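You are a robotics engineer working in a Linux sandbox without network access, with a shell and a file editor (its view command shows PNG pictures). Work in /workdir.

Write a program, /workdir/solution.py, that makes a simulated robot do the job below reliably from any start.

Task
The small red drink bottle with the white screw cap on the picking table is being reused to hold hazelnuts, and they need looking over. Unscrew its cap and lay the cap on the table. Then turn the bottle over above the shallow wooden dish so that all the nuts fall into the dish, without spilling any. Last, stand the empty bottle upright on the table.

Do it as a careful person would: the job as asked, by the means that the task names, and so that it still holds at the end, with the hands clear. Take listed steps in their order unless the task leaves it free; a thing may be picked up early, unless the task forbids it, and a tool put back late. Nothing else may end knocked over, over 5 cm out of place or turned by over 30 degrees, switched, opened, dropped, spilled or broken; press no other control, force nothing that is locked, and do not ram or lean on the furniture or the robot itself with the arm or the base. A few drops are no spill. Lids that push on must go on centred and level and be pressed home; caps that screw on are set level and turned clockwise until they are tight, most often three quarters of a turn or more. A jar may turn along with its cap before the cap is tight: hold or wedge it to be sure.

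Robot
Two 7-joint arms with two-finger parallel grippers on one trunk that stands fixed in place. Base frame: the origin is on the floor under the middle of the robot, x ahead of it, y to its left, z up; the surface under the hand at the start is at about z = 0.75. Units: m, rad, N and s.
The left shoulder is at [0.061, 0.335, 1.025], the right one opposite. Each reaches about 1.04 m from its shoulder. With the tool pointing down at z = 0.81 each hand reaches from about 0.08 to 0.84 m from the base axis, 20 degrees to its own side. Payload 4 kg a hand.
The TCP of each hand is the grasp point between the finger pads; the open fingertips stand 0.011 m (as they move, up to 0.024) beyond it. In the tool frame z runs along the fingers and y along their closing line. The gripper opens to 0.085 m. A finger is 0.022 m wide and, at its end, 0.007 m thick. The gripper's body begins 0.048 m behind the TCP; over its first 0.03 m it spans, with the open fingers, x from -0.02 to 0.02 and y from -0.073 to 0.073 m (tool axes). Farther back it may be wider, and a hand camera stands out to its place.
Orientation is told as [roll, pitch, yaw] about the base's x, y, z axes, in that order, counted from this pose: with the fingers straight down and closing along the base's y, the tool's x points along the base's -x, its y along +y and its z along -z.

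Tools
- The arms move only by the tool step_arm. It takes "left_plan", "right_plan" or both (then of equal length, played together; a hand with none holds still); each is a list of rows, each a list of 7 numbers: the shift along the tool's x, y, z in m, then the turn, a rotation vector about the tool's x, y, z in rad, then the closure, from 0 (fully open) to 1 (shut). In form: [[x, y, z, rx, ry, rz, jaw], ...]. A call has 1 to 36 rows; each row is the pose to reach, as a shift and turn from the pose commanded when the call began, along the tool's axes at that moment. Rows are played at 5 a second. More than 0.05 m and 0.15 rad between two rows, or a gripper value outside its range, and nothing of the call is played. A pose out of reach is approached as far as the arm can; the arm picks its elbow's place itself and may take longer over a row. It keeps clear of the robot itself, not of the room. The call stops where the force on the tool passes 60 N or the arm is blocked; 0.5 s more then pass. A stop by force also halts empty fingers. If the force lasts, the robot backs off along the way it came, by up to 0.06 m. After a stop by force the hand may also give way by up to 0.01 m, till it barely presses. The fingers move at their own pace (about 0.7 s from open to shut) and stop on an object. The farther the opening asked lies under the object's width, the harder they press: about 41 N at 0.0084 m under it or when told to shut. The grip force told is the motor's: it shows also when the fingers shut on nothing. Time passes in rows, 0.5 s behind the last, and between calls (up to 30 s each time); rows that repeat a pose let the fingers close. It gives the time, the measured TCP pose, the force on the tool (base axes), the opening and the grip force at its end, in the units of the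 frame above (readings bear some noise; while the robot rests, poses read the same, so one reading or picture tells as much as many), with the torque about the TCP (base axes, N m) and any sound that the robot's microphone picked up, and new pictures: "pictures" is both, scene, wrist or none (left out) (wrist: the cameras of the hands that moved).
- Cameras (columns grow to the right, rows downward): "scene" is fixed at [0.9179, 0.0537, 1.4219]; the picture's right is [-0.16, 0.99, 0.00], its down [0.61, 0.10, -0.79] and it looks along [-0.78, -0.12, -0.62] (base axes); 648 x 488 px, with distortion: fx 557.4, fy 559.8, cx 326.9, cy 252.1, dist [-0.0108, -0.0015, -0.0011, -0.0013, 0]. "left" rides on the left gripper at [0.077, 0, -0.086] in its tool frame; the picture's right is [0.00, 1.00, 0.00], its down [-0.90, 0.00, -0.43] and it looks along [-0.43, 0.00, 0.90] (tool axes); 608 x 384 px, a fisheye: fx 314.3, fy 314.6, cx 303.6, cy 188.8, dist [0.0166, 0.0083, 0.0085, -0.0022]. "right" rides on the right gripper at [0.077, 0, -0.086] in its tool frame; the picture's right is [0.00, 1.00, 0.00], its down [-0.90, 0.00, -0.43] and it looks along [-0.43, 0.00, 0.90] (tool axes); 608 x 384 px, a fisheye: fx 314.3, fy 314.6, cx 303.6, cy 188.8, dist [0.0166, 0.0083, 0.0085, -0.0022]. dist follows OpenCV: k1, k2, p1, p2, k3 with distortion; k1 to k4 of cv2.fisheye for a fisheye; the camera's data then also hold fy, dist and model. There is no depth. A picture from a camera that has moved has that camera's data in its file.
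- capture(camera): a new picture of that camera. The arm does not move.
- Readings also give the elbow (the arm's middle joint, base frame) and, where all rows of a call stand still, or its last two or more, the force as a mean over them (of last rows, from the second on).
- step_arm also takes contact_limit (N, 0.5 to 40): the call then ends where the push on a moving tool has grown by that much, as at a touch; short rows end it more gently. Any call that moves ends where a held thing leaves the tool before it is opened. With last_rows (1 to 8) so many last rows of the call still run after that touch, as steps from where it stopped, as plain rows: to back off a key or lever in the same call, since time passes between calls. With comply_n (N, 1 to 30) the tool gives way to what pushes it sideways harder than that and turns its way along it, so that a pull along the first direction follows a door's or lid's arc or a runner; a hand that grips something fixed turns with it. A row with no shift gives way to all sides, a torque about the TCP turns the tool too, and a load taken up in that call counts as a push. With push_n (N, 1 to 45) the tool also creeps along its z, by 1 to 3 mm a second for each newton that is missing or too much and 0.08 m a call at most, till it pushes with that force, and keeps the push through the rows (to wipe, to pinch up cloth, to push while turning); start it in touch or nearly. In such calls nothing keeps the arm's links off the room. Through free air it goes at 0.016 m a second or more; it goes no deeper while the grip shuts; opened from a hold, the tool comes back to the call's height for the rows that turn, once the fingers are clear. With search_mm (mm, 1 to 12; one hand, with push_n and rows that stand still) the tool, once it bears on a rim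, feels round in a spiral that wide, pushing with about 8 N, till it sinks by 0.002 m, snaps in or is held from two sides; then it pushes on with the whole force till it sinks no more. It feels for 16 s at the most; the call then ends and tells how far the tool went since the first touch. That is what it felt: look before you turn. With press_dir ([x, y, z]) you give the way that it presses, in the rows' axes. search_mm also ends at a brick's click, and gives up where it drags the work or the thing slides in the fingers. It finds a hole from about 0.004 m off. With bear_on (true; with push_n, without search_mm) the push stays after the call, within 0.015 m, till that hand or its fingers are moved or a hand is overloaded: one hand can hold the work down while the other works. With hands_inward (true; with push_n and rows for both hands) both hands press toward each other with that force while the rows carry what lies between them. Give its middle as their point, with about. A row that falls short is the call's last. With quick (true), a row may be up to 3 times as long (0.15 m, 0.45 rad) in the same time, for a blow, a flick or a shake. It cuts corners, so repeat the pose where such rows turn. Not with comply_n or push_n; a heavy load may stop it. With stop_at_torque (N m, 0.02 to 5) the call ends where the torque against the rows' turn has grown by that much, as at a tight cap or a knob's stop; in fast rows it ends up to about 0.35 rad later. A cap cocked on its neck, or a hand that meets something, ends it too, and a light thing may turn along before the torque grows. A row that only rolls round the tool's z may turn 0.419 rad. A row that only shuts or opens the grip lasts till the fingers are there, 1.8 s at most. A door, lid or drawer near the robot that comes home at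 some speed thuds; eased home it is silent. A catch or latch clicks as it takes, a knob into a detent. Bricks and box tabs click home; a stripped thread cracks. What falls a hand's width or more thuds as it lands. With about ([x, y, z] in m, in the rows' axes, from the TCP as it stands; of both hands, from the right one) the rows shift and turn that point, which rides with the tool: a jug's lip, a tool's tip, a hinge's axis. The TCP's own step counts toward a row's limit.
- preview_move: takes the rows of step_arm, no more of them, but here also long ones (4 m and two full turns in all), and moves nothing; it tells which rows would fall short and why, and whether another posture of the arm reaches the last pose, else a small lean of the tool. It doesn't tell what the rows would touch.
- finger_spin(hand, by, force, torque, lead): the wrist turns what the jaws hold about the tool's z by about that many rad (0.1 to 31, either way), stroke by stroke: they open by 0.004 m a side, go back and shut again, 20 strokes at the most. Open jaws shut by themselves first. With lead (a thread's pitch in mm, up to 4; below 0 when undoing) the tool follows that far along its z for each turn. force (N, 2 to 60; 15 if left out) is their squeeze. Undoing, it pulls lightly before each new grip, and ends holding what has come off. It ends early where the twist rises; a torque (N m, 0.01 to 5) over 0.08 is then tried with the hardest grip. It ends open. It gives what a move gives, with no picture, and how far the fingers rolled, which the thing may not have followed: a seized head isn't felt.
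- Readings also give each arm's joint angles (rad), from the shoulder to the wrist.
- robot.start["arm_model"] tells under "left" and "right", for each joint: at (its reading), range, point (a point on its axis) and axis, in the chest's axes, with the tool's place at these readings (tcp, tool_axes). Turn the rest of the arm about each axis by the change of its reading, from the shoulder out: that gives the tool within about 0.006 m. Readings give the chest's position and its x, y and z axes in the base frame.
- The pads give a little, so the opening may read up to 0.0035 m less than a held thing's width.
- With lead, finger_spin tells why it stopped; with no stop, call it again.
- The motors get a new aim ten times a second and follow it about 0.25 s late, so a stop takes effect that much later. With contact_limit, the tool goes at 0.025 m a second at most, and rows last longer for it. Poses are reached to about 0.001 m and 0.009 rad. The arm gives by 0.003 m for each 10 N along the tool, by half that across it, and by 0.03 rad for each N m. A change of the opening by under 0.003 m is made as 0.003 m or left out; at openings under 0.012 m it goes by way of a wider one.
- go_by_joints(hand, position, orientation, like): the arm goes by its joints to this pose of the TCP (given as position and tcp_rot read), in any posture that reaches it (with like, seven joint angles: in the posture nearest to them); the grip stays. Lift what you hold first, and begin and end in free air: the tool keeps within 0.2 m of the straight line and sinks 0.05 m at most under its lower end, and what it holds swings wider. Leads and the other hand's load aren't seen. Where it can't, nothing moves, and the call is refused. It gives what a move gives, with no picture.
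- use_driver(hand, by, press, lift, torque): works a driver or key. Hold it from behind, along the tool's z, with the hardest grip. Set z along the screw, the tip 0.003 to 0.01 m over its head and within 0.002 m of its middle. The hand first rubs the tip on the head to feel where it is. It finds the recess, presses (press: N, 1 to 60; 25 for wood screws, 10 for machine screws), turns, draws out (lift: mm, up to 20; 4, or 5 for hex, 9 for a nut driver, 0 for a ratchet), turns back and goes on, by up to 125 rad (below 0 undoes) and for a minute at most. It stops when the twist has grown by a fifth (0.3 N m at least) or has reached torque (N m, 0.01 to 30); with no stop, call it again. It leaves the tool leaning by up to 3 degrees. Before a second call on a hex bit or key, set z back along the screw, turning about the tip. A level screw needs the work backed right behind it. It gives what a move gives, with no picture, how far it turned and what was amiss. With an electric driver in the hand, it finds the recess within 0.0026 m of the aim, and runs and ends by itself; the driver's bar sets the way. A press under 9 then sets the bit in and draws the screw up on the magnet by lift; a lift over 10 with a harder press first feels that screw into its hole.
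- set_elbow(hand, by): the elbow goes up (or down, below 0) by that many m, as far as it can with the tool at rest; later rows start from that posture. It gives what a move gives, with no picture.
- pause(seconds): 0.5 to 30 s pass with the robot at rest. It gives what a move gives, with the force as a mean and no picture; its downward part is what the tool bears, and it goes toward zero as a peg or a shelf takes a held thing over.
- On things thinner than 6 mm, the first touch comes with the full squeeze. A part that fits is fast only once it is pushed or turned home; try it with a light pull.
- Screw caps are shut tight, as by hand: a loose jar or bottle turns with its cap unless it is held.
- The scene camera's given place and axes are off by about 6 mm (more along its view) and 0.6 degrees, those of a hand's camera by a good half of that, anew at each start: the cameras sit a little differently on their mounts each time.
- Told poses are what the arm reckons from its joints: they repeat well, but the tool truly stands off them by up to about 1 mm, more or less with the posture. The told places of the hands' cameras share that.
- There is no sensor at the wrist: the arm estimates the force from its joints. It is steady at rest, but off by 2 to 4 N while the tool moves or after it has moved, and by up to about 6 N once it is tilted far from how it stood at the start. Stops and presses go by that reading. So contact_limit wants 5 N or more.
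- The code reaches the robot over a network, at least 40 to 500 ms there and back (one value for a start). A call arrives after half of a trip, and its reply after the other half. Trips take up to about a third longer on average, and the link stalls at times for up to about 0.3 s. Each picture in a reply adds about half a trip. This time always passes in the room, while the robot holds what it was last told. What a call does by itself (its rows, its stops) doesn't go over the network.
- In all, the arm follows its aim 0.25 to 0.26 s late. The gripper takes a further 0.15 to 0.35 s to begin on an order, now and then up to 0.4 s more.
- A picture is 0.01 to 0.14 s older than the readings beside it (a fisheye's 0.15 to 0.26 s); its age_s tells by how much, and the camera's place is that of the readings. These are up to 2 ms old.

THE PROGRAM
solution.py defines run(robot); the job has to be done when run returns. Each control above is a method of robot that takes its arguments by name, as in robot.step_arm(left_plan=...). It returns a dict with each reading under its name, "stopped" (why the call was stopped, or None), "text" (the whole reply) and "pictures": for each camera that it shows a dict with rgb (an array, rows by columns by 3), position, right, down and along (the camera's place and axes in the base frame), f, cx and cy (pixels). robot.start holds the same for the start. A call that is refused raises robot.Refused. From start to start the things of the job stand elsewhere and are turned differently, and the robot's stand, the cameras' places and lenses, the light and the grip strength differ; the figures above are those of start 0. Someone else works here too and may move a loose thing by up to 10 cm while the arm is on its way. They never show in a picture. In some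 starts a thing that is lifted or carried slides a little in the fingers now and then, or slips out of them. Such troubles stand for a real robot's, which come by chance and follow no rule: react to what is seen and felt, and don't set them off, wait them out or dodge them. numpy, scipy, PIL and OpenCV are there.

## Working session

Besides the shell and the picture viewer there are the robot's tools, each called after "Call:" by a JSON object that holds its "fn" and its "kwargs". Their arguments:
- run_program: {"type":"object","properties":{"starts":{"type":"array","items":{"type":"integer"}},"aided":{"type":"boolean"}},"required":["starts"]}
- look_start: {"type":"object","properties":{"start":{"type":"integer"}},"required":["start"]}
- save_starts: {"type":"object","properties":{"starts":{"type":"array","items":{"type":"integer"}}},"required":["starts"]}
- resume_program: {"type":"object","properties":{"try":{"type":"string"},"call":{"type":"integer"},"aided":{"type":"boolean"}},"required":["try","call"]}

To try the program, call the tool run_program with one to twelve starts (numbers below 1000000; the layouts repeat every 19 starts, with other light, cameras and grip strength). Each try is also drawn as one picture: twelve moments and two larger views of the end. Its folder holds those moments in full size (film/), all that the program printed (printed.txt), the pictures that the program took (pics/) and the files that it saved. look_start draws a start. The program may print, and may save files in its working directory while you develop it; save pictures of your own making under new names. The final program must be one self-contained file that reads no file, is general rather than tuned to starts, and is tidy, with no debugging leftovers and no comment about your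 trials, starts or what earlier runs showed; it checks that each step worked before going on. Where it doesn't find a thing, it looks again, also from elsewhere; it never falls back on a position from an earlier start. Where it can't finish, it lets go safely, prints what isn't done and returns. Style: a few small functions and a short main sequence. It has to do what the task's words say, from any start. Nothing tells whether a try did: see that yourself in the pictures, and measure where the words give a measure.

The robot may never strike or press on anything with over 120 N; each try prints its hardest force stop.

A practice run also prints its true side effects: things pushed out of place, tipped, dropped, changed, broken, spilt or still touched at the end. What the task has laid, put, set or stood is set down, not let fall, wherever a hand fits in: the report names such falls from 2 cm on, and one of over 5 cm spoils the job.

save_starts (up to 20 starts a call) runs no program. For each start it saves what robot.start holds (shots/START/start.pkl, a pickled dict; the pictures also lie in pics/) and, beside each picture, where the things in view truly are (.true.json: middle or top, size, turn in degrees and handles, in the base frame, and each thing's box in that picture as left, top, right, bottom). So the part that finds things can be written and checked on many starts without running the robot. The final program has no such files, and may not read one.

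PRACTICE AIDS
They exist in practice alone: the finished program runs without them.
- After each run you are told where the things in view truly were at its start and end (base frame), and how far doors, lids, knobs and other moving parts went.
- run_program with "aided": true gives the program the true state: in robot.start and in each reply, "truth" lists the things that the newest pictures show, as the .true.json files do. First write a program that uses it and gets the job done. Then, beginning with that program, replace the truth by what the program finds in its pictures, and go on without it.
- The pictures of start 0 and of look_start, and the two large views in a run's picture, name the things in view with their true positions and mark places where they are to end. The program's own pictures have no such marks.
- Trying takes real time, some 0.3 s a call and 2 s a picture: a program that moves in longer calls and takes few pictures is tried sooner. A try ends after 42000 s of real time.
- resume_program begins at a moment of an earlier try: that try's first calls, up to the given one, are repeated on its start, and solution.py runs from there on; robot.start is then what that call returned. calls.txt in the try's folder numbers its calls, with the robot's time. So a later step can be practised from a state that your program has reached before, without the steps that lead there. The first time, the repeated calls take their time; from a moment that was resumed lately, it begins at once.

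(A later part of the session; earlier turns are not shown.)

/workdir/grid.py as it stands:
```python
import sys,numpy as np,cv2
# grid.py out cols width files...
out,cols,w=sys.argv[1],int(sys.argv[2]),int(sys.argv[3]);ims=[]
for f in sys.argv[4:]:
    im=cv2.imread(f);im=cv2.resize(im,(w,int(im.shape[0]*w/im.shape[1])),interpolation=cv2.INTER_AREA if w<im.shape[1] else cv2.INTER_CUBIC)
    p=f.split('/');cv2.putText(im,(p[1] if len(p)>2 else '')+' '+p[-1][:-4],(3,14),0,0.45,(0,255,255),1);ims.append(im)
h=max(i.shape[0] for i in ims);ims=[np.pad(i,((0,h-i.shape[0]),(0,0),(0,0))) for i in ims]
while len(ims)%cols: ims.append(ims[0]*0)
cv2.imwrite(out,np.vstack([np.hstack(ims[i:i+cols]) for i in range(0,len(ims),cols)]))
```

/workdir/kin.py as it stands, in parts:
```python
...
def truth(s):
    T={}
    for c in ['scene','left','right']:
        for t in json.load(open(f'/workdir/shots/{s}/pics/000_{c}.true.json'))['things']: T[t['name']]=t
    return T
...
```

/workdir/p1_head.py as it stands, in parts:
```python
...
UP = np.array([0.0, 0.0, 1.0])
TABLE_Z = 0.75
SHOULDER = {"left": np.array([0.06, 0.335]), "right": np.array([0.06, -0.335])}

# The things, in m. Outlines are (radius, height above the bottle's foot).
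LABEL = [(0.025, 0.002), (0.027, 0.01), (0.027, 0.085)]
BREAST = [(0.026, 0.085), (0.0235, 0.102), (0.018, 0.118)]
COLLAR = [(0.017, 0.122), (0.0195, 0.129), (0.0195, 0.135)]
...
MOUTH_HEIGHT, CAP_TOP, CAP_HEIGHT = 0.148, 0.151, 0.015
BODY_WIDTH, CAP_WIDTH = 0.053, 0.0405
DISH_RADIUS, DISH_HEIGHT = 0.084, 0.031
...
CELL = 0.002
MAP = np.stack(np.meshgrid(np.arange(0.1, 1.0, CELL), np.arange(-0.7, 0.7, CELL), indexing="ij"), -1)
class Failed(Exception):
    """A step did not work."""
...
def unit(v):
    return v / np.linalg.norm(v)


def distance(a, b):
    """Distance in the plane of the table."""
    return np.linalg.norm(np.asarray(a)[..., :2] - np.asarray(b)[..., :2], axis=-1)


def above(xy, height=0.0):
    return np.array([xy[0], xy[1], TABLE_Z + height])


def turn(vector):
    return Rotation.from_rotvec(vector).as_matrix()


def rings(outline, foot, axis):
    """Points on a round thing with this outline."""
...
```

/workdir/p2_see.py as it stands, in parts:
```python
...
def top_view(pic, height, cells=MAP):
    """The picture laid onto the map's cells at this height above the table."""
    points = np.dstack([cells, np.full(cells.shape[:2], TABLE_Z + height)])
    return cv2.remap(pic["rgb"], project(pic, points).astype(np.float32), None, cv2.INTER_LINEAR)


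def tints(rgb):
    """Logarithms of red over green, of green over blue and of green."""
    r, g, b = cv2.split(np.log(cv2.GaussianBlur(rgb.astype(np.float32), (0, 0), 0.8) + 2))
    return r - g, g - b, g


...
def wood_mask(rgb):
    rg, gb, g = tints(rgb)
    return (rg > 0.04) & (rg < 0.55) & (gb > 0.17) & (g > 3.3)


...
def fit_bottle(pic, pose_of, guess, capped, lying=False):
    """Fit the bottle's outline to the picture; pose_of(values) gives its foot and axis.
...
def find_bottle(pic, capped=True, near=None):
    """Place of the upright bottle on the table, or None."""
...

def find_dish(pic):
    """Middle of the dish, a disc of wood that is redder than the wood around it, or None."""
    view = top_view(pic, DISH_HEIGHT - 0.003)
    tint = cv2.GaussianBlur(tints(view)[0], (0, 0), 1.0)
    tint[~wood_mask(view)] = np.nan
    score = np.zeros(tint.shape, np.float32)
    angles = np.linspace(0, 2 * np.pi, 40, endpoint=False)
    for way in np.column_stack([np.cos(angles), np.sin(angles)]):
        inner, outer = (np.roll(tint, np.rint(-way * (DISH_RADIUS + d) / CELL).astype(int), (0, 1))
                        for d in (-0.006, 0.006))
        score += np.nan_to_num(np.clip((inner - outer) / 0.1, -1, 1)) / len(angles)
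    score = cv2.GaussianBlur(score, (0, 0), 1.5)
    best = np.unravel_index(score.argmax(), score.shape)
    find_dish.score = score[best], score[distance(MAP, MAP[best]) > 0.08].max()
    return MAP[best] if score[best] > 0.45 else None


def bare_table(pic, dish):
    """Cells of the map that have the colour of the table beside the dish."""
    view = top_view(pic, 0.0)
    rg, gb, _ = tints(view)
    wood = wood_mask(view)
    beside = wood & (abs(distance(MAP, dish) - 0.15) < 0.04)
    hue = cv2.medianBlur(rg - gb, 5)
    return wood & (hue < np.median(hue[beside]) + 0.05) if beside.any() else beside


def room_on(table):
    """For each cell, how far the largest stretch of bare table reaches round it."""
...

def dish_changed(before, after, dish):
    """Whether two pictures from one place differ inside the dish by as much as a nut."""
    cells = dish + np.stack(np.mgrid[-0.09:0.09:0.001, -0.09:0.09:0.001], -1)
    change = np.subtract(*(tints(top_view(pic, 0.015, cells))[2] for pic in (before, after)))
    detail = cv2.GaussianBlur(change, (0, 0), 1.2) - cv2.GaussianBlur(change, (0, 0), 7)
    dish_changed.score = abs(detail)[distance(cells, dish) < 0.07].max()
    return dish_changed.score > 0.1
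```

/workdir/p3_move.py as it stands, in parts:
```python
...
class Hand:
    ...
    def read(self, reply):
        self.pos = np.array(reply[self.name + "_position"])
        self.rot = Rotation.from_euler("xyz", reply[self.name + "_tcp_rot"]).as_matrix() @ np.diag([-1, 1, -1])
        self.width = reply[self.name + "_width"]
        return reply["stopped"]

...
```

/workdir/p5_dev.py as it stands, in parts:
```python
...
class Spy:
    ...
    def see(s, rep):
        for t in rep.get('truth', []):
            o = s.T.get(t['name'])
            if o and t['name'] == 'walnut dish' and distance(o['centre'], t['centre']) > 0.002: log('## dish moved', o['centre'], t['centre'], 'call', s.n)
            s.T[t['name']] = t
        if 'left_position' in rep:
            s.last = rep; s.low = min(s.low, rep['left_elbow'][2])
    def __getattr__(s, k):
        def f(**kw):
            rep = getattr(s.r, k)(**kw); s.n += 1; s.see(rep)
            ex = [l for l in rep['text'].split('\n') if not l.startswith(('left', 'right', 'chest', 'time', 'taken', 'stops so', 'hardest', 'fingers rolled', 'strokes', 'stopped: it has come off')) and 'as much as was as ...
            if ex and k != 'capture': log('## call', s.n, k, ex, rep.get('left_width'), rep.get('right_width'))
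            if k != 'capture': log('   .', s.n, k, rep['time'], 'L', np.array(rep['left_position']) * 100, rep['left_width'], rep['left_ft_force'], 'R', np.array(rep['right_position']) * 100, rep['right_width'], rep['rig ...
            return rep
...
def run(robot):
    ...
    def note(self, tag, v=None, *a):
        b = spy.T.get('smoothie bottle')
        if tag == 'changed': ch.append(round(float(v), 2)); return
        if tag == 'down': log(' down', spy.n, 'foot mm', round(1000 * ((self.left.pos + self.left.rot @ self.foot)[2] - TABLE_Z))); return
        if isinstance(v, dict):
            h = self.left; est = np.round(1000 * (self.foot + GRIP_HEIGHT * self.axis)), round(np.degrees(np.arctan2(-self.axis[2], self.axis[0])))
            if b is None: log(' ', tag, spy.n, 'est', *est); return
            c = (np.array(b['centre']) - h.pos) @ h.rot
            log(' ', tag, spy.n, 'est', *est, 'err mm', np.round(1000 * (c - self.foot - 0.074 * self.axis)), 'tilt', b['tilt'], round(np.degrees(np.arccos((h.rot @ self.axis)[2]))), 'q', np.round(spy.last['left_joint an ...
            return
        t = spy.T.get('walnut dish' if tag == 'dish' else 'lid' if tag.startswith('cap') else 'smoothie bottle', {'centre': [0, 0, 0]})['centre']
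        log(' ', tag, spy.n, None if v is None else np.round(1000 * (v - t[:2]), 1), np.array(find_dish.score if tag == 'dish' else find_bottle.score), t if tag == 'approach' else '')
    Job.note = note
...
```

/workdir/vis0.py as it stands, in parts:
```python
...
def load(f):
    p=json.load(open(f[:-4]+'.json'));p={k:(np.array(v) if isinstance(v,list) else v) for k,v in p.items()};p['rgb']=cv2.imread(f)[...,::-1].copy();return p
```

View /workdir/runs/010_start14/film.png

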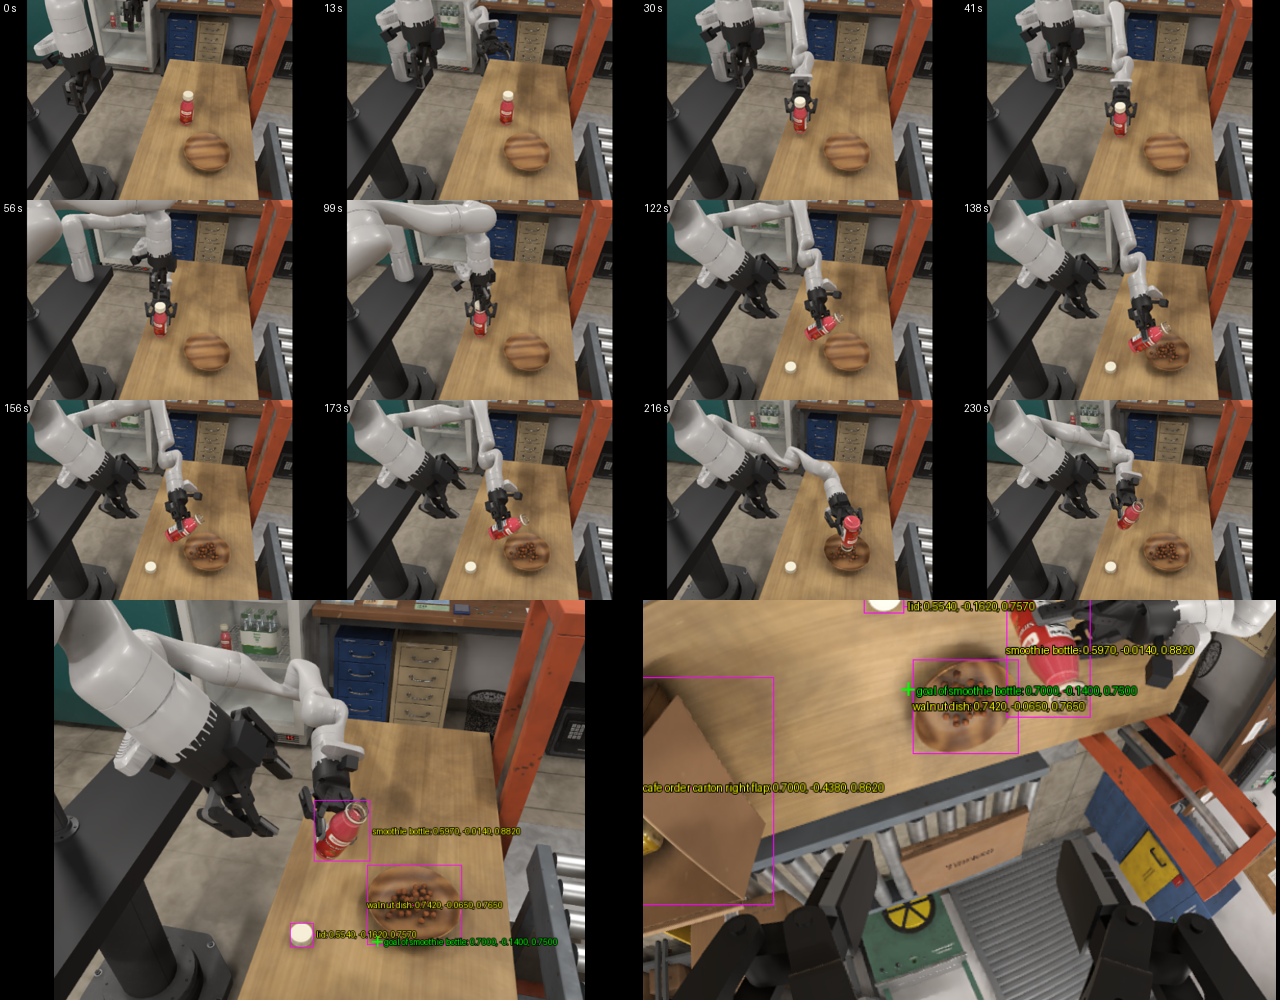

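```bash
cd /workdir && cat vis0.py crops.py; ls runs/010_start14/pics/*right.png runs/010_start1/pics/*right.png | tr '\n' ' '
```

```text
from kin import *
import cv2
def project(pic,P):
    v=(np.asarray(P)-pic['position'])@np.c_[pic['right'],pic['down'],pic['along']]
    r=np.hypot(v[...,0],v[...,1])+1e-9; t=np.arctan2(r,v[...,2])
    s=t*np.polyval([*pic['dist'][::-1],1],t*t)/r
    return np.stack([pic['cx']+pic['f']*s*v[...,0],pic['cy']+pic['fy']*s*v[...,1]],-1)
def load(f):
    p=json.load(open(f[:-4]+'.json'));p={k:(np.array(v) if isinstance(v,list) else v) for k,v in p.items()};p['rgb']=cv2.imread(f)[...,::-1].copy();return p
import sys,glob,re
from vis0 import *
exec(open('p1_head.py').read()+open('p2_see.py').read())
rows=[]
for R in sys.argv[1:]:
    d=np.array(truth(int(R.split('start')[1])%19)['walnut dish']['centre'][:2])
    ps=[load(f) for f in sorted(glob.glob(f'runs/{R}/pics/*_right.png'))]
    from collections import Counter
    key=lambda p:tuple(np.round(p['position']/0.01))
    k=Counter(map(key,ps)).most_common(1)[0][0];ps=[p for p in ps if np.linalg.norm(np.array(key(p))-k)<1.5][1::2]
    d2=find_dish(ps[0]); d=d if d2 is None else d2
    cells=d+np.stack(np.mgrid[-0.1:0.1:0.001,-0.1:0.1:0.001],-1)
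    ims=[top_view(p,.015,cells) for p in ps][:7]
    rows.append(np.hstack(ims+[ims[0]*0]*(7-len(ims))))
cv2.imwrite('view/a.png',np.vstack(rows)[...,::-1])
runs/010_start1/pics/000_right.png runs/010_start1/pics/006_right.png runs/010_start1/pics/008_right.png runs/010_start1/pics/035_right.png runs/010_start1/pics/038_right.png runs/010_start1/pics/053_right.png runs/010_start1/pics/057_right.png runs/010_start1/pics/061_right.png runs/010_start1/pics/065_right.png runs/010_start1/pics/069_right.png runs/010_start1/pics/073_right.png runs/010_start1/pics/077_right.png runs/010_start1/pics/080_right.png runs/010_start1/pics/093_right.png runs/010_start14/pics/000_right.png runs/010_start14/pics/007_right.png runs/010_start14/pics/009_right.png runs/010_start14/pics/037_right.png runs/010_start14/pics/040_right.png runs/010_start14/pics/056_right.png runs/010_start14/pics/060_right.png runs/010_start14/pics/064_right.png runs/010_start14/pics/068_right.png runs/010_start14/pics/072_right.png runs/010_start14/pics/076_right.png runs/010_start14/pics/080_right.png runs/010_start14/pics/083_right.png runs/010_start14/pics/087_right.png runs/010_start14/pics/091_right.png runs/010_start14/pics/095_right.png runs/010_start14/pics/098_right.png runs/010_start14/pics/102_right.png runs/010_start14/pics/105_right.png 
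```

```bash
cd /workdir && cat > t5.py <<'E'
from vis0 import *
exec(open('p1_head.py').read()+open('p2_see.py').read())
rows=[]
for R,ns in (('010_start1',[53,61,69,77]),('010_start14',[56,64,72,80,87,95,102])):
    ps=[load(f'runs/{R}/pics/{n:03d}_right.png') for n in ns]
    d=find_dish(ps[0])
    cells=d+np.stack(np.mgrid[-0.09:0.09:0.001,-0.09:0.09:0.001],-1)
    ims=[top_view(p,.015,cells) for p in ps]
    ds=[ims[0]*0]
    for a,b in zip(ims,ims[1:]):
        c=tints(a)[2]-tints(b)[2]
        det=cv2.GaussianBlur(c,(0,0),1.2)-cv2.GaussianBlur(c,(0,0),7)
        ds.append(np.dstack([np.clip(128+det*500,0,255).astype(np.uint8)]*3))
    rows+= [np.hstack(x+[ims[0]*0]*(7-len(x))) for x in (ims,ds)]
cv2.imwrite('view/a.png',np.vstack(rows)[...,::-1])
E
python3 t5.py
```

```text
(no output)
```

View /workdir/view/a.png

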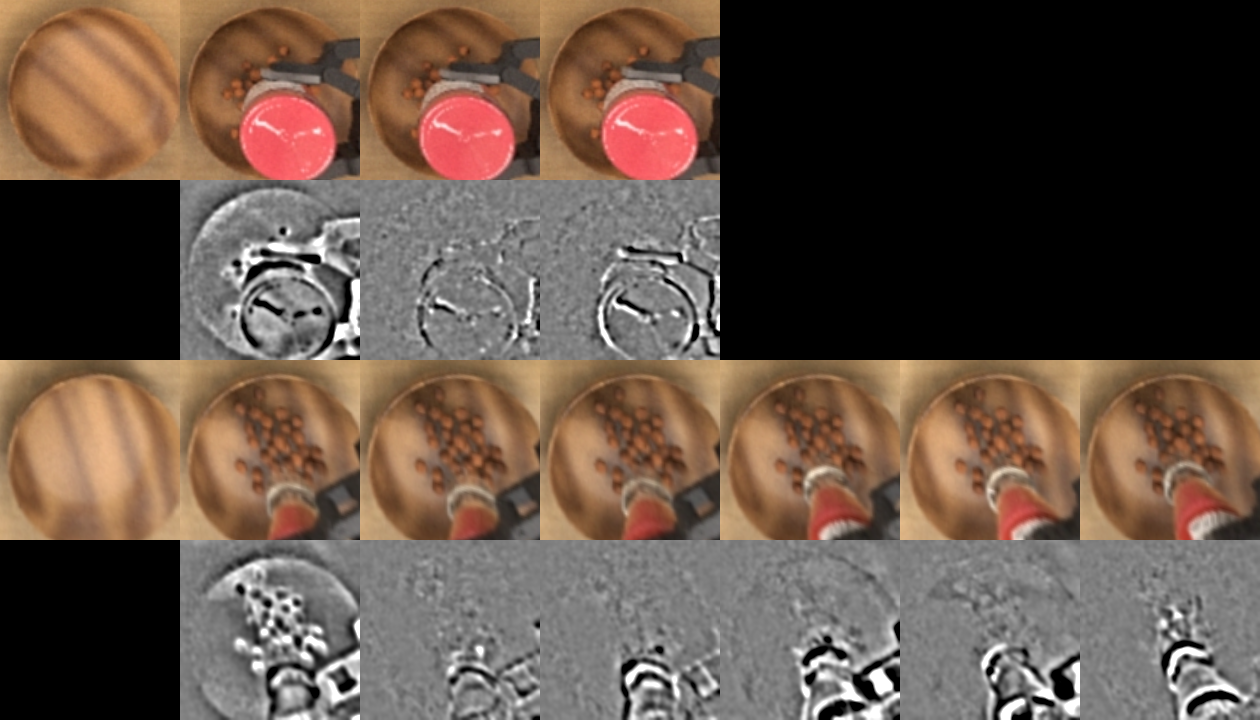

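```bash
cd /workdir && sed -i 's/\[53,61,69,77\]/[57,65,73,80]/; s/\[56,64,72,80,87,95,102\]/[60,68,76,83,91,98,105]/' t5.py && python3 t5.py
```

```text
(no output)
```

View /workdir/view/a.png

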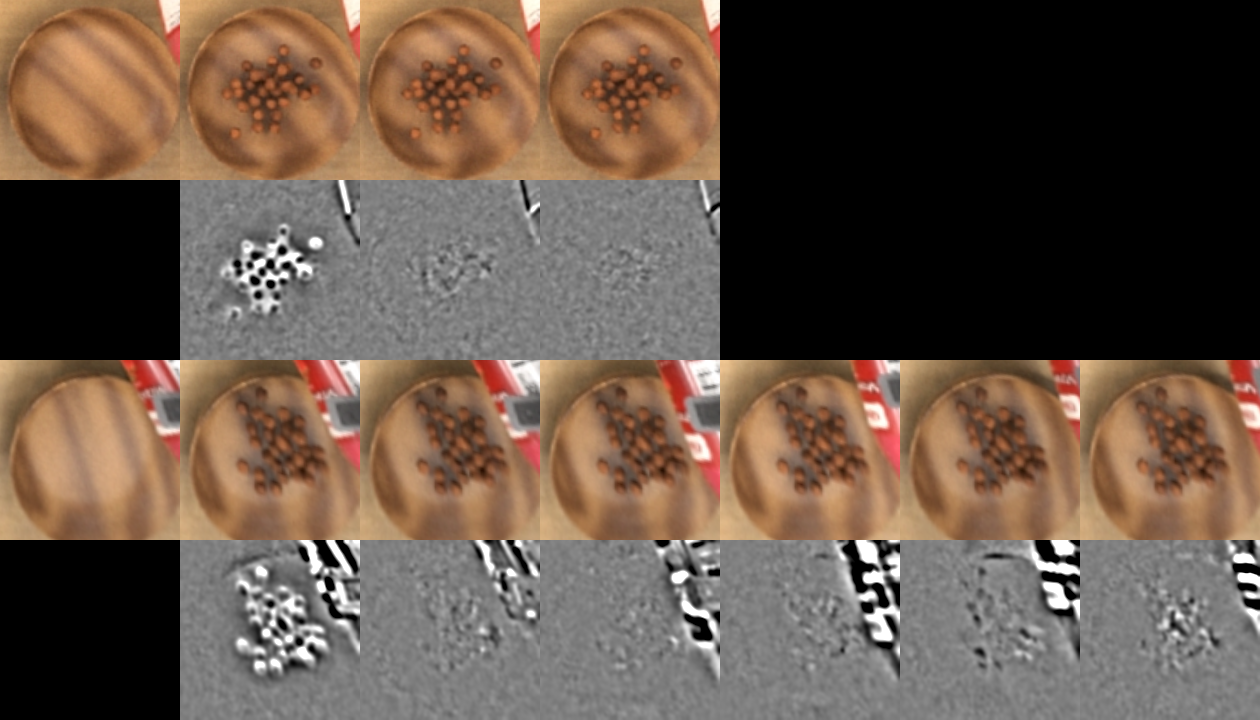

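```bash
cd /workdir && cat > t6.py <<'E'
from vis0 import *
exec(open('p1_head.py').read()+open('p2_see.py').read())
rows=[]
for R,ns in (('010_start1',[57,65,73,80]),('010_start14',[60,68,76,83,91,98,105])):
    ps=[load(f'runs/{R}/pics/{n:03d}_right.png') for n in ns]
    d=find_dish(ps[0])
    cells=d+np.stack(np.mgrid[-0.09:0.09:0.001,-0.09:0.09:0.001],-1)
    ims=[top_view(p,.015,cells)[...,1].astype(np.float32) for p in ps]
    ins=(distance(cells,d)<0.065)&((cells-d)[...,1]<0.025+0*(cells-d)[...,0]) if R.endswith('14') else distance(cells,d)<0.065
    for a,b in zip(ims,ims[1:]):
        c=a/np.median(a[ins])-b/np.median(b[ins])
        out=[]
        for s in (1.2,2,2.5):
            det=cv2.GaussianBlur(c,(0,0),s)-cv2.GaussianBlur(c,(0,0),8)
            out.append(abs(det)[ins].max())
            if a is ims[0] and R=='010_start1': print('single nuts',abs(det)[55:72,125:145].max().round(3),abs(det)[125:142,45:65].max().round(3))
        print(R,np.round(out,3))
import glob
for f in sorted(glob.glob('runs/010*/room.png')):
    r=cv2.imread(f,0)>0
    far=[MAP[np.nonzero(c)[0][-1],0,0] for c in r.T if c.any()]
    s=int(f.split('start')[1].split('/')[0]); print(f,np.round(np.percentile(far,[25,50,75,100]),3),truth(s)['picking table'])
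E
python3 t6.py; python3 grid.py view/a.png 3 420 runs/010*/room.png
```

```text
single nuts 0.43 0.242
single nuts 0.357 0.154
single nuts 0.319 0.117
010_start1 [0.43  0.357 0.319]
010_start1 [0.103 0.08  0.064]
010_start1 [0.076 0.054 0.042]
010_start14 [0.401 0.329 0.289]
010_start14 [0.089 0.063 0.051]
010_start14 [0.078 0.052 0.039]
010_start14 [0.09  0.064 0.051]
010_start14 [0.168 0.138 0.118]
010_start14 [0.19  0.129 0.111]
runs/010_start1/room.png [0.614 0.618 0.62  0.622] {'name': 'picking table', 'top': [0.4, -0.09, 0.75], 'size': [1.44, 0.4], 'yaw': 90.0}
runs/010_start14/room.png [0.906 0.918 0.92  0.928] {'name': 'picking table', 'top': [0.7, -0.14, 0.75], 'size': [1.44, 0.4], 'yaw': 90.0}
runs/010_start15/room.png [0.66  0.662 0.664 0.666] {'name': 'picking table', 'top': [0.45, -0.09, 0.75], 'size': [1.44, 0.4], 'yaw': 90.0}
runs/010_start2/room.png [0.616 0.616 0.618 0.62 ] {'name': 'picking table', 'top': [0.4, -0.14, 0.75], 'size': [1.44, 0.4], 'yaw': 90.0}
runs/010_start4/room.png [0.618 0.618 0.62  0.622] {'name': 'picking table', 'top': [0.4, -0.19, 0.75], 'size': [1.44, 0.4], 'yaw': 90.0}
runs/010_start9/room.png [0.614 0.616 0.616 0.618] {'name': 'picking table', 'top': [0.4, -0.14, 0.75], 'size': [1.44, 0.4], 'yaw': 90.0}
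```

View /workdir/view/a.png

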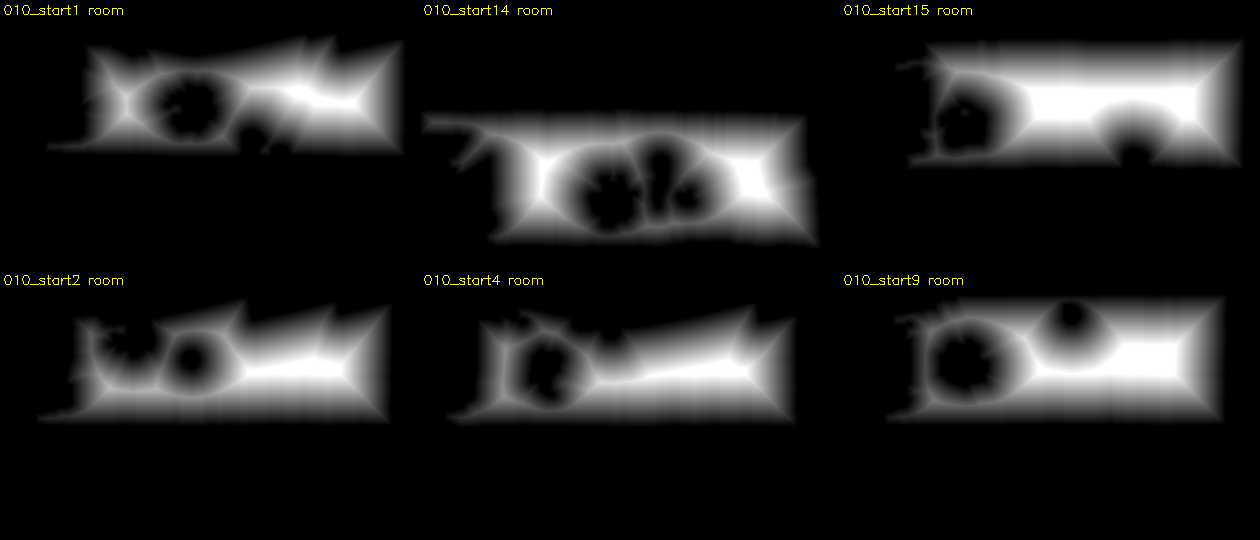

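```bash
cd /workdir && python3 - <<'E'
s=open('p2_see.py').read()
a=s.index('def find_dish'); b=s.index('def bare_table')
s=s[:a]+'''def find_dish(pic, near=None):
    """Middle of the dish, a disc of wood that is redder than the wood around it, or None.

    Near the place where it is expected, a smaller part of its rim is enough.
    """
    view = top_view(pic, DISH_HEIGHT - 0.003)
    tint = cv2.GaussianBlur(tints(view)[0], (0, 0), 1.0)
    tint[~wood_mask(view)] = np.nan
    score = np.zeros(tint.shape, np.float32)
    angles = np.linspace(0, 2 * np.pi, 40, endpoint=False)
    for way in np.column_stack([np.cos(angles), np.sin(angles)]):
        inner, outer = (np.roll(tint, np.rint(-way * (DISH_RADIUS + d) / CELL).astype(int), (0, 1))
                        for d in (-0.006, 0.006))
        score += np.nan_to_num(np.clip((inner - outer) / 0.1, -1, 1)) / len(angles)
    score = cv2.GaussianBlur(score, (0, 0), 1.5)
    best = np.unravel_index(score.argmax(), score.shape)
    find_dish.score = score[best], score[distance(MAP, MAP[best]) > 0.08].max()
    expected = near is not None and distance(MAP[best], near) < 0.012
    return MAP[best] if score[best] > (0.2 if expected else 0.45) else None


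def find_cap(pic):
    """Middle of the loose cap, a white disc with wood around it, or None."""
    view = top_view(pic, CAP_HEIGHT / 2)
    spread = np.linalg.norm(np.mgrid[-20:21, -20:21], axis=0) * CELL
    disc, ring = spread < 0.018, spread // 0.008 == 4
    white, wood = (cv2.filter2D(mask(view).astype(np.float32), -1, shape / shape.sum())
                   for mask, shape in ((white_mask, disc), (wood_mask, ring)))
    score = cv2.GaussianBlur(white * wood, (0, 0), 2)
    best = np.unravel_index(score.argmax(), score.shape)
    find_cap.score = score[best], score[distance(MAP, MAP[best]) > 0.08].max()
    return MAP[best] if score[best] > 0.5 else None


'''+s[b:]
a=s.index('def dish_changed')
s=s[:a]+'''def dish_changed(before, after, dish):
    """Whether two pictures from one place differ inside the dish by as much as a nut."""
    cells = dish + np.stack(np.mgrid[-0.09:0.09:0.001, -0.09:0.09:0.001], -1)
    inside = distance(cells, dish) < 0.062
    greens = [top_view(pic, 0.015, cells)[..., 1].astype(np.float32) for pic in (before, after)]
    change = np.subtract(*(green / np.median(green[inside]) for green in greens))
    detail = cv2.GaussianBlur(change, (0, 0), 2) - cv2.GaussianBlur(change, (0, 0), 8)
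    dish_changed.score = abs(detail[inside]).max()
    return dish_changed.score > 0.13


'''
open('p2_see.py','w').write(s)
E
cat > p3_move.py <<'E'
# ---------------------------------------------------------------- moving

class Hand:
    """One arm, moved by poses in the base frame."""

    def __init__(self, robot, name):
        self.robot, self.name, self.jaw = robot, name, 0.0
        self.read(robot.start)

    def read(self, reply):
        self.pos = np.array(reply[self.name + "_position"])
        self.rot = Rotation.from_euler("xyz", reply[self.name + "_tcp_rot"]).as_matrix() @ np.diag([-1, 1, -1])
        self.width, self.elbow = reply[self.name + "_width"], reply[self.name + "_elbow"]
        return reply["stopped"]

    def look(self):
        return self.robot.capture(camera=self.name)["pictures"][self.name]

    def play(self, poses, **options):
        """Go through the poses; returns why the arm stopped on the way, or None."""
        for first in range(0, len(poses), 36):
            rows = [[*(pos - self.pos) @ self.rot, *Rotation.from_matrix(self.rot.T @ rot).as_rotvec(), self.jaw]
                    for pos, rot in poses[first:first + 36]]
            stopped = self.read(self.robot.step_arm(**{self.name + "_plan": rows}, **options))
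            if stopped:
                return stopped
        return None

    def follow(self, waypoints, step=0.035, swing=0.11, **options):
        """Go in straight lines through (position, rotation) waypoints and check the arrival."""
        poses = [(self.pos, self.rot)]
        for pos, rot in waypoints:
            start, start_rot = poses[-1]
            angle = Rotation.from_matrix(rot @ start_rot.T).as_rotvec()
            count = int(max(np.linalg.norm(pos - start) / step, np.linalg.norm(angle) / swing)) + 1
            poses += [(start + (pos - start) * t, turn(angle * t) @ start_rot) for t in np.arange(1, count + 1) / count]
        stopped = self.play(poses[1:], **options)
        if "contact_limit" not in options and (stopped or np.linalg.norm(poses[-1][0] - self.pos) > 0.01):
            raise Failed(f"the {self.name} hand did not arrive ({stopped or 'out of reach'})")
        return stopped

    def move(self, pos, rot=None, **options):
        return self.follow([(pos, self.rot if rot is None else rot)], **options)

    def rise(self, height, **options):
        if self.pos[2] < TABLE_Z + height - 0.003:
            self.move(above(self.pos, height), **options)

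    def go_home(self):
        """Take up a posture that leaves every joint room for the job."""
        self.rise(0.25)
        position = [0.42, 0.65 * SHOULDER[self.name][1], TABLE_Z + 0.38]
        self.read(self.robot.go_by_joints(hand=self.name, position=position, orientation=[0, 0, 0], like=POSTURE))

    def raise_elbow(self):
        """Keep the elbow well off the table while the hand lies sideways."""
        if self.elbow[2] < TABLE_Z + 0.4:
            self.read(self.robot.set_elbow(hand=self.name, by=TABLE_Z + 0.45 - self.elbow[2]))

    def grip(self, opening):
        self.jaw = 1 - opening / OPEN
        self.play([(self.pos, self.rot)] * 2)

    def holds(self, width):
        return self.jaw == 1 and abs(self.width - width) < 0.006


def downward(yaw=0.0):
    return turn(yaw * UP) @ np.diag([-1, 1, -1])


def sideways(heading, pitch, roll=0.0):
    """Fingers along the heading and pitched down, with the camera on top until it is rolled."""
    ahead = np.array([np.cos(heading), np.sin(heading), 0])
    return np.column_stack([UP, np.cross(ahead, UP), ahead]) @ turn([0, -pitch, 0]) @ turn([0, 0, -roll])


def heading_to(xy, wrist_reach=0.44):
    """Heading in which the left hand comes to a place with its wrist this far from the shoulder."""
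    way, hand = xy[:2] - SHOULDER["left"], 0.305
    far = np.linalg.norm(way)
    corner = np.arccos(np.clip((far ** 2 + hand ** 2 - wrist_reach ** 2) / (2 * far * hand), -0.5, 0.9))
    return np.arctan2(way[1], way[0]) - corner


def look_at(hand, xy, height=0.38, aside=0.0):
    """A picture of this place from above, leaning over where it is far away."""
    aim = xy - [0.06, 0]
    way = aim + [0, aside] - SHOULDER[hand.name]
    eye = above(SHOULDER[hand.name] + unit(way) * np.clip(np.linalg.norm(way), 0.28, 0.88 - height), height)
    along = unit(above(aim) - eye)
    across = unit(np.cross(along, [-1, 0, 0]))
    hand.rise(0.25)
    hand.move(eye, np.column_stack([np.cross(across, along), across, along]))
    return hand.look()


E
python3 - <<'E'
s=open('/workdir/p1_head.py').read()
s=s.replace('''np.array([0.06, -0.335])}
''','''np.array([0.06, -0.335])}
POSTURE = [-0.15, 0.22, -0.6, 1.4, 0.1, 1.6, 2.7]
OPEN = 0.085
''')
open('/workdir/p1_head.py','w').write(s)
E
cat > p4_job.py <<'E'
# ---------------------------------------------------------------- the job

GRIP_HEIGHT, GRIP_PITCH = 0.068, np.radians(12)
CAP_GRIP_HEIGHT = 0.158
# Corners of the left gripper's fingers, linkage, camera and wrist, in its tool frame.
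GRIPPER = np.vstack([np.stack(np.meshgrid(*np.linspace(low, high, 5).T), -1).reshape(-1, 3) for low, high in [
    ([-0.012, -0.04, -0.03], [0.012, 0.04, 0.022]), ([-0.02, -0.068, -0.09], [0.02, 0.068, -0.03]),
    ([0.055, -0.022, -0.11], [0.1, 0.022, -0.065]), ([-0.065, -0.025, -0.13], [0, 0.025, -0.08]),
    ([0, -0.047, -0.2], [0.085, 0.047, -0.15]), ([-0.04, -0.04, -0.35], [0.04, 0.04, -0.1])]])
# Stages of the way to the bottle: how far back and how much higher than the grip.
APPROACH = [(0.13, 0.14), (0.11, 0.05), (0.09, 0), (0.055, 0), (0, 0)]


class Job:
    def __init__(self, robot):
        self.robot = robot
        self.left, self.right = Hand(robot, "left"), Hand(robot, "right")
        self.bottle = self.dish = self.cap = None  # places on the table
        self.room = self.far_edge = None
        self.foot = self.axis = None  # of the held bottle, in the left tool's frame
        self.capped = True

    # -- finding things and places

    def search(self, hand, find, what, near=None):
        side = 1 if hand is self.left else -1
        places = [(0.45, 0.15 * side), (0.7, 0.1 * side), (0.3, 0.05 * side), (0.45, 0.35 * side), (0.7, 0.3 * side)]
        for xy in ([] if near is None else [near]) + places:
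            found = find(look_at(hand, np.array(xy)))
            if found is not None:
                return found
        raise Failed(f"the {what} was not found")

    def survey(self):
        self.left.go_home()
        self.right.go_home()
        self.bottle = self.search(self.left, find_bottle, "bottle")
        self.dish = self.search(self.right, find_dish, "dish")
        pics = [self.left.look(), self.right.look(), *(self.robot.start["pictures"][h] for h in SHOULDER)]
        self.room = room_on(np.any([bare_table(pic, self.dish) for pic in pics], axis=0))
        self.far_edge = np.median([MAP[strip > 0, 0, 0].max() for strip in self.room.T if strip.any()])

    def free_spot(self, wish, allowed, what):
        for margin in (0.09, 0.07, 0.05, 0.035):
            cells = MAP[allowed & (self.room > margin)]
            if len(cells):
                return cells[distance(cells, wish).argmin()]
        raise Failed(f"no free place for the {what}")

    def clear_of_dish(self, xy):
        return (distance(xy, self.dish) > 0.16) & (distance(xy + [0, 0.09], self.dish) > 0.16)

    def heading(self, xy, wish=None):
        """The left hand's heading at this place, with its wrist kept off whatever stands behind the table."""
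        spare = np.clip((self.far_edge - 0.09 - xy[0]) / 0.43, -1, 1)
        return max(heading_to(xy) if wish is None else wish, -np.pi / 2 - np.arcsin(spare))

    # -- the bottle

    def close_on_bottle(self, stages):
        """Come at the bottle in stages, looking after each; False if it is not where it was."""
        left, rot = self.left, sideways(self.heading(self.bottle), GRIP_PITCH)
        for back, lift in stages:
            left.move(above(self.bottle, GRIP_HEIGHT + lift) - back * rot[:, 2], rot, step=0.035 if lift else 0.015)
            seen = find_bottle(left.look(), self.capped, self.bottle)
            self.note("approach", seen)
            if seen is None or distance(seen, self.bottle) > 0.02:
                return False
            self.bottle = seen if back else self.bottle
        left.grip(0)
        self.foot, self.axis = (above(self.bottle) - left.pos) @ left.rot, UP @ left.rot
        return left.holds(BODY_WIDTH)

    def take_bottle(self):
        for _ in range(5):
            if self.left.holds(BODY_WIDTH):
                return
            if self.left.jaw == 0 and self.left.pos[2] > TABLE_Z + 0.25 and self.close_on_bottle(APPROACH):
                return
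            self.let_go_of_bottle()
            self.bottle = self.search(self.left, lambda pic: find_bottle(pic, self.capped), "bottle", self.bottle)
        raise Failed("the bottle could not be taken")

    def let_go_of_bottle(self):
        left = self.left
        left.grip(OPEN)
        if left.pos[2] < TABLE_Z + 0.1:
            left.move(left.pos - 0.07 * left.rot[:, 2], step=0.015)
        left.rise(0.22)

    def stand_bottle(self, xy):
        """Set the bottle on the table, as upright as the gripper's room over the table allows."""
        left = self.left
        for lean in np.radians(np.arange(0, 13, 2)):
            rot = sideways(self.heading(xy), np.arctan2(-self.axis[2], self.axis[0]) + lean)
            if ((GRIPPER - self.foot) @ rot[2]).min() > 0.004:
                break
        left.rise(GRIP_HEIGHT + 0.055, step=0.02)
        left.raise_elbow()
        left.follow([(above(xy, height) - rot @ self.foot, rot) for height in (0.055, 0.025)], step=0.025)
        self.note("hold", {})
        touched = left.move(above(xy, -0.025) - rot @ self.foot, step=0.004, contact_limit=6)
        self.note("down", {})
        self.bottle = xy
        if not (touched and left.holds(BODY_WIDTH)):
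            raise Failed("the bottle was not felt on the table")
        left.grip(OPEN)

    def bring_within_reach(self):
        if distance(self.bottle, SHOULDER["right"]) > 0.62:
            self.watch_dish()
            allowed = (distance(MAP, SHOULDER["right"]) < 0.6) & self.clear_of_dish(MAP)
            self.stand_bottle(self.free_spot(self.bottle, allowed, "bottle"))
            self.close_on_bottle(APPROACH[-1:])
            self.take_bottle()

    # -- the cap

    def unscrew(self):
        right, seen = self.right, []
        right.grip(OPEN)
        right.rise(0.28)
        self.take_bottle()
        self.bring_within_reach()
        for yaw in (-np.pi / 2 - 1.5, -np.pi / 2 + 1.5):
            right.follow([(above(self.bottle, 0.23), downward(-np.pi / 2)), (above(self.bottle, 0.23), downward(yaw))])
            seen.append(find_bottle(right.look(), near=self.bottle))
            self.note("cap", seen[-1])
        if any(xy is None for xy in seen):
            raise Failed("the cap was not seen")
        self.bottle = np.mean(seen, axis=0)
        self.note("capmean", self.bottle)
        self.foot = (above(self.bottle) - self.left.pos) @ self.left.rot
        right.move(above(self.bottle, CAP_GRIP_HEIGHT), step=0.015)
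        right.grip(0)
        if not right.holds(CAP_WIDTH):
            raise Failed("the cap was not gripped")
        for _ in range(3):
            if right.read(self.robot.finger_spin(hand="right", by=-12, force=40, torque=2, lead=-3)):
                break
        stopped = right.move(right.pos + 0.025 * UP, step=0.005, contact_limit=12)
        if stopped or not right.holds(CAP_WIDTH):
            raise Failed("the cap did not come off")
        self.capped = False

    def lay_cap(self):
        right = self.right
        if not right.holds(CAP_WIDTH):
            raise Failed("the cap was lost")
        hand_line = [self.left.pos - back * self.left.rot[:, 2] for back in (0, 0.1, 0.2, 0.3)]
        allowed = (abs(distance(MAP, SHOULDER["right"]) - 0.45) < 0.17) & (distance(MAP, self.dish) > 0.17)
        allowed &= np.all([distance(MAP, point) > 0.17 for point in hand_line], axis=0)
        self.cap = self.free_spot((self.bottle + self.dish) / 2 - [0.1, 0], allowed, "cap")
        right.follow([(above(self.cap, right.pos[2] - TABLE_Z), downward()), (above(self.cap, 0.04), downward())], step=0.025)
        touched = right.move(above(self.cap, 0.008), step=0.004, contact_limit=6)
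        if not (touched and right.holds(CAP_WIDTH)):
            raise Failed("the cap was not felt on the table")
        right.grip(0.07)
        right.rise(0.25)
        self.note("capdown", find_cap(right.look()))

    # -- pouring

    def pouring_pose(self, roll, lift=0.0):
        """Pose with the bottle rolled this far and its mouth as low over the dish as is safe."""
        wish = np.interp(self.dish[0], [0.3, 0.5], np.radians([-110, -90]))
        heading = self.heading(self.dish - [0.06, 0], np.clip(wish, heading_to(self.dish, 0.58), heading_to(self.dish, 0.40)))
        rot = sideways(heading, np.radians(np.interp(roll, [0, 60, 110, 180], [12, 24, 24, 3])), np.radians(roll))
        pos = above(self.dish) - 0.008 * rot @ self.axis * [1, 1, 0] - rot @ (self.foot + MOUTH_HEIGHT * self.axis)
        outline = LABEL + BREAST + COLLAR + [(0.018, MOUTH_HEIGHT), (0.027, 0.035), (0.027, 0.06)]
        points = pos + np.vstack([rings(outline, self.foot, self.axis), GRIPPER]) @ rot.T
        floor = np.interp(distance(points, self.dish), [0.04, 0.075, 0.095, 0.11], [0.02, DISH_HEIGHT, DISH_HEIGHT, 0.012])
        return pos + ((TABLE_Z + floor - points[:, 2]).max() + 0.01 + lift) * UP, rot

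    def watch_dish(self):
        """Put the right camera over the dish, following the dish if it has been moved."""
        for _ in range(3):
            dish = find_dish(look_at(self.right, self.dish, 0.3, aside=-0.13), self.dish)
            self.note("dish", dish)
            dish = self.search(self.right, find_dish, "dish", self.dish) if dish is None else dish
            moved, self.dish = distance(dish, self.dish), dish
            if moved < 0.02:
                return

    def check_dish(self, pic):
        dish = find_dish(pic, self.dish)
        self.note("dish", dish)
        if dish is None or distance(dish, self.dish) > 0.012:
            raise Failed("the dish is not where it was")

    def measure_hold(self, pic):
        """How the bottle now lies in the left hand: it can slide and pivot between the pads."""
        left = self.left

        def hold(values):
            axis = turn([0, values[2] / 0.08, 0]) @ self.axis
            return self.foot + [values[0], 0, values[1]] + GRIP_HEIGHT * (self.axis - axis), axis

        def pose(values):
            foot, axis = hold(values)
            return left.pos + left.rot @ foot, left.rot @ axis

        values, red, _ = fit_bottle(pic, pose, [0, 0, 0], False, True)
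        if red < 0.45:
            raise Failed("the bottle was not seen in the hand")
        self.foot, self.axis = hold(values)
        self.note("hold", pic)

    def show_bottle(self):
        """Hold the tilted bottle beside the dish, under the right camera."""
        pos, rot = self.pouring_pose(55)
        self.left.follow([(pos - 0.1 * rot[:, 2] * [1, 1, 0], rot)], step=0.025)
        self.left.raise_elbow()
        pic = self.right.look()
        self.measure_hold(pic)
        self.check_dish(pic)
        return pic

    def turn_over(self, lift):
        """Turn the bottle mouth down over the dish, shake it gently and turn it back."""
        left = self.left
        left.follow([self.pouring_pose(roll, lift) for roll in range(55, 98, 6)], step=0.025)
        left.raise_elbow()
        self.check_dish(self.right.look())
        left.follow([self.pouring_pose(roll, lift) for roll in range(100, 181, 4)]
                    + [self.pouring_pose(180, shake) for shake in (0.02, 0.01, 0.025)], step=0.025)
        self.note("over", {})
        left.follow([self.pouring_pose(roll, 0.02) for roll in range(175, 54, -6)], step=0.025, swing=0.13)

    def pour(self):
        """Turn the bottle over until no more nuts come."""
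        self.take_bottle()
        self.watch_dish()
        self.left.rise(GRIP_HEIGHT + 0.055, step=0.02)
        after = self.show_bottle()
        for count in range(5):
            self.turn_over(0.012 if count else 0)
            before, after = after, self.show_bottle()
            changed = dish_changed(before, after, self.dish)
            self.note("changed", dish_changed.score)
            if count and not changed:
                return
        raise Failed("the bottle was not seen to be empty")

    def stand_empty_bottle(self):
        self.take_bottle()
        self.stand_bottle(self.free_spot(self.bottle, self.clear_of_dish(MAP) & (distance(MAP, self.cap) > 0.12), "bottle"))
        self.let_go_of_bottle()
        self.note("final", find_bottle(self.left.look(), False, self.bottle))
        look_at(self.right, self.dish, 0.2)
        self.right.rise(0.35)

    def note(self, *a):
        pass


def attempt(robot, step):
    """Try a step a few times; each try begins from what the hands hold and see."""
    for _ in range(4):
        try:
            step()
            return True
        except (Failed, robot.Refused) as why:
            print("Trouble:", why)
    return False


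def run(robot):
    job = Job(robot)
    steps = {"find the bottle and the dish": job.survey, "unscrew the cap": job.unscrew, "lay the cap down": job.lay_cap,
             "pour out the nuts": job.pour, "stand the bottle up": job.stand_empty_bottle}
    while steps and attempt(robot, next(iter(steps.values()))):
        del steps[next(iter(steps))]
    if steps:
        print("Not done:", ", ".join(steps))
E
python3 - <<'E'
s=open('/workdir/p5_dev.py').read()
s=s.replace("if not l.startswith(('left', 'right', 'chest',","if not l.startswith(('left_', 'right_', 'chest',")
s=s.replace("np.array(find_dish.score if tag == 'dish' else find_bottle.score)","np.array(find_dish.score if tag == 'dish' else find_cap.score if tag == 'capdown' else find_bottle.score)")
s=s.replace("rep['right_width'], rep['right_ft_force'])","rep['right_width'], rep['right_ft_force'], 'e', rep['left_elbow'][2])")
s=s.replace("[:4])","[:3])").replace("l[:170]","l[:150]")
open('/workdir/p5_dev.py','w').write(s)
E
cat p[1-5]_*.py > solution.py; python3 -c "import ast;ast.parse(open('solution.py').read())"
```

```text
(no output)
```

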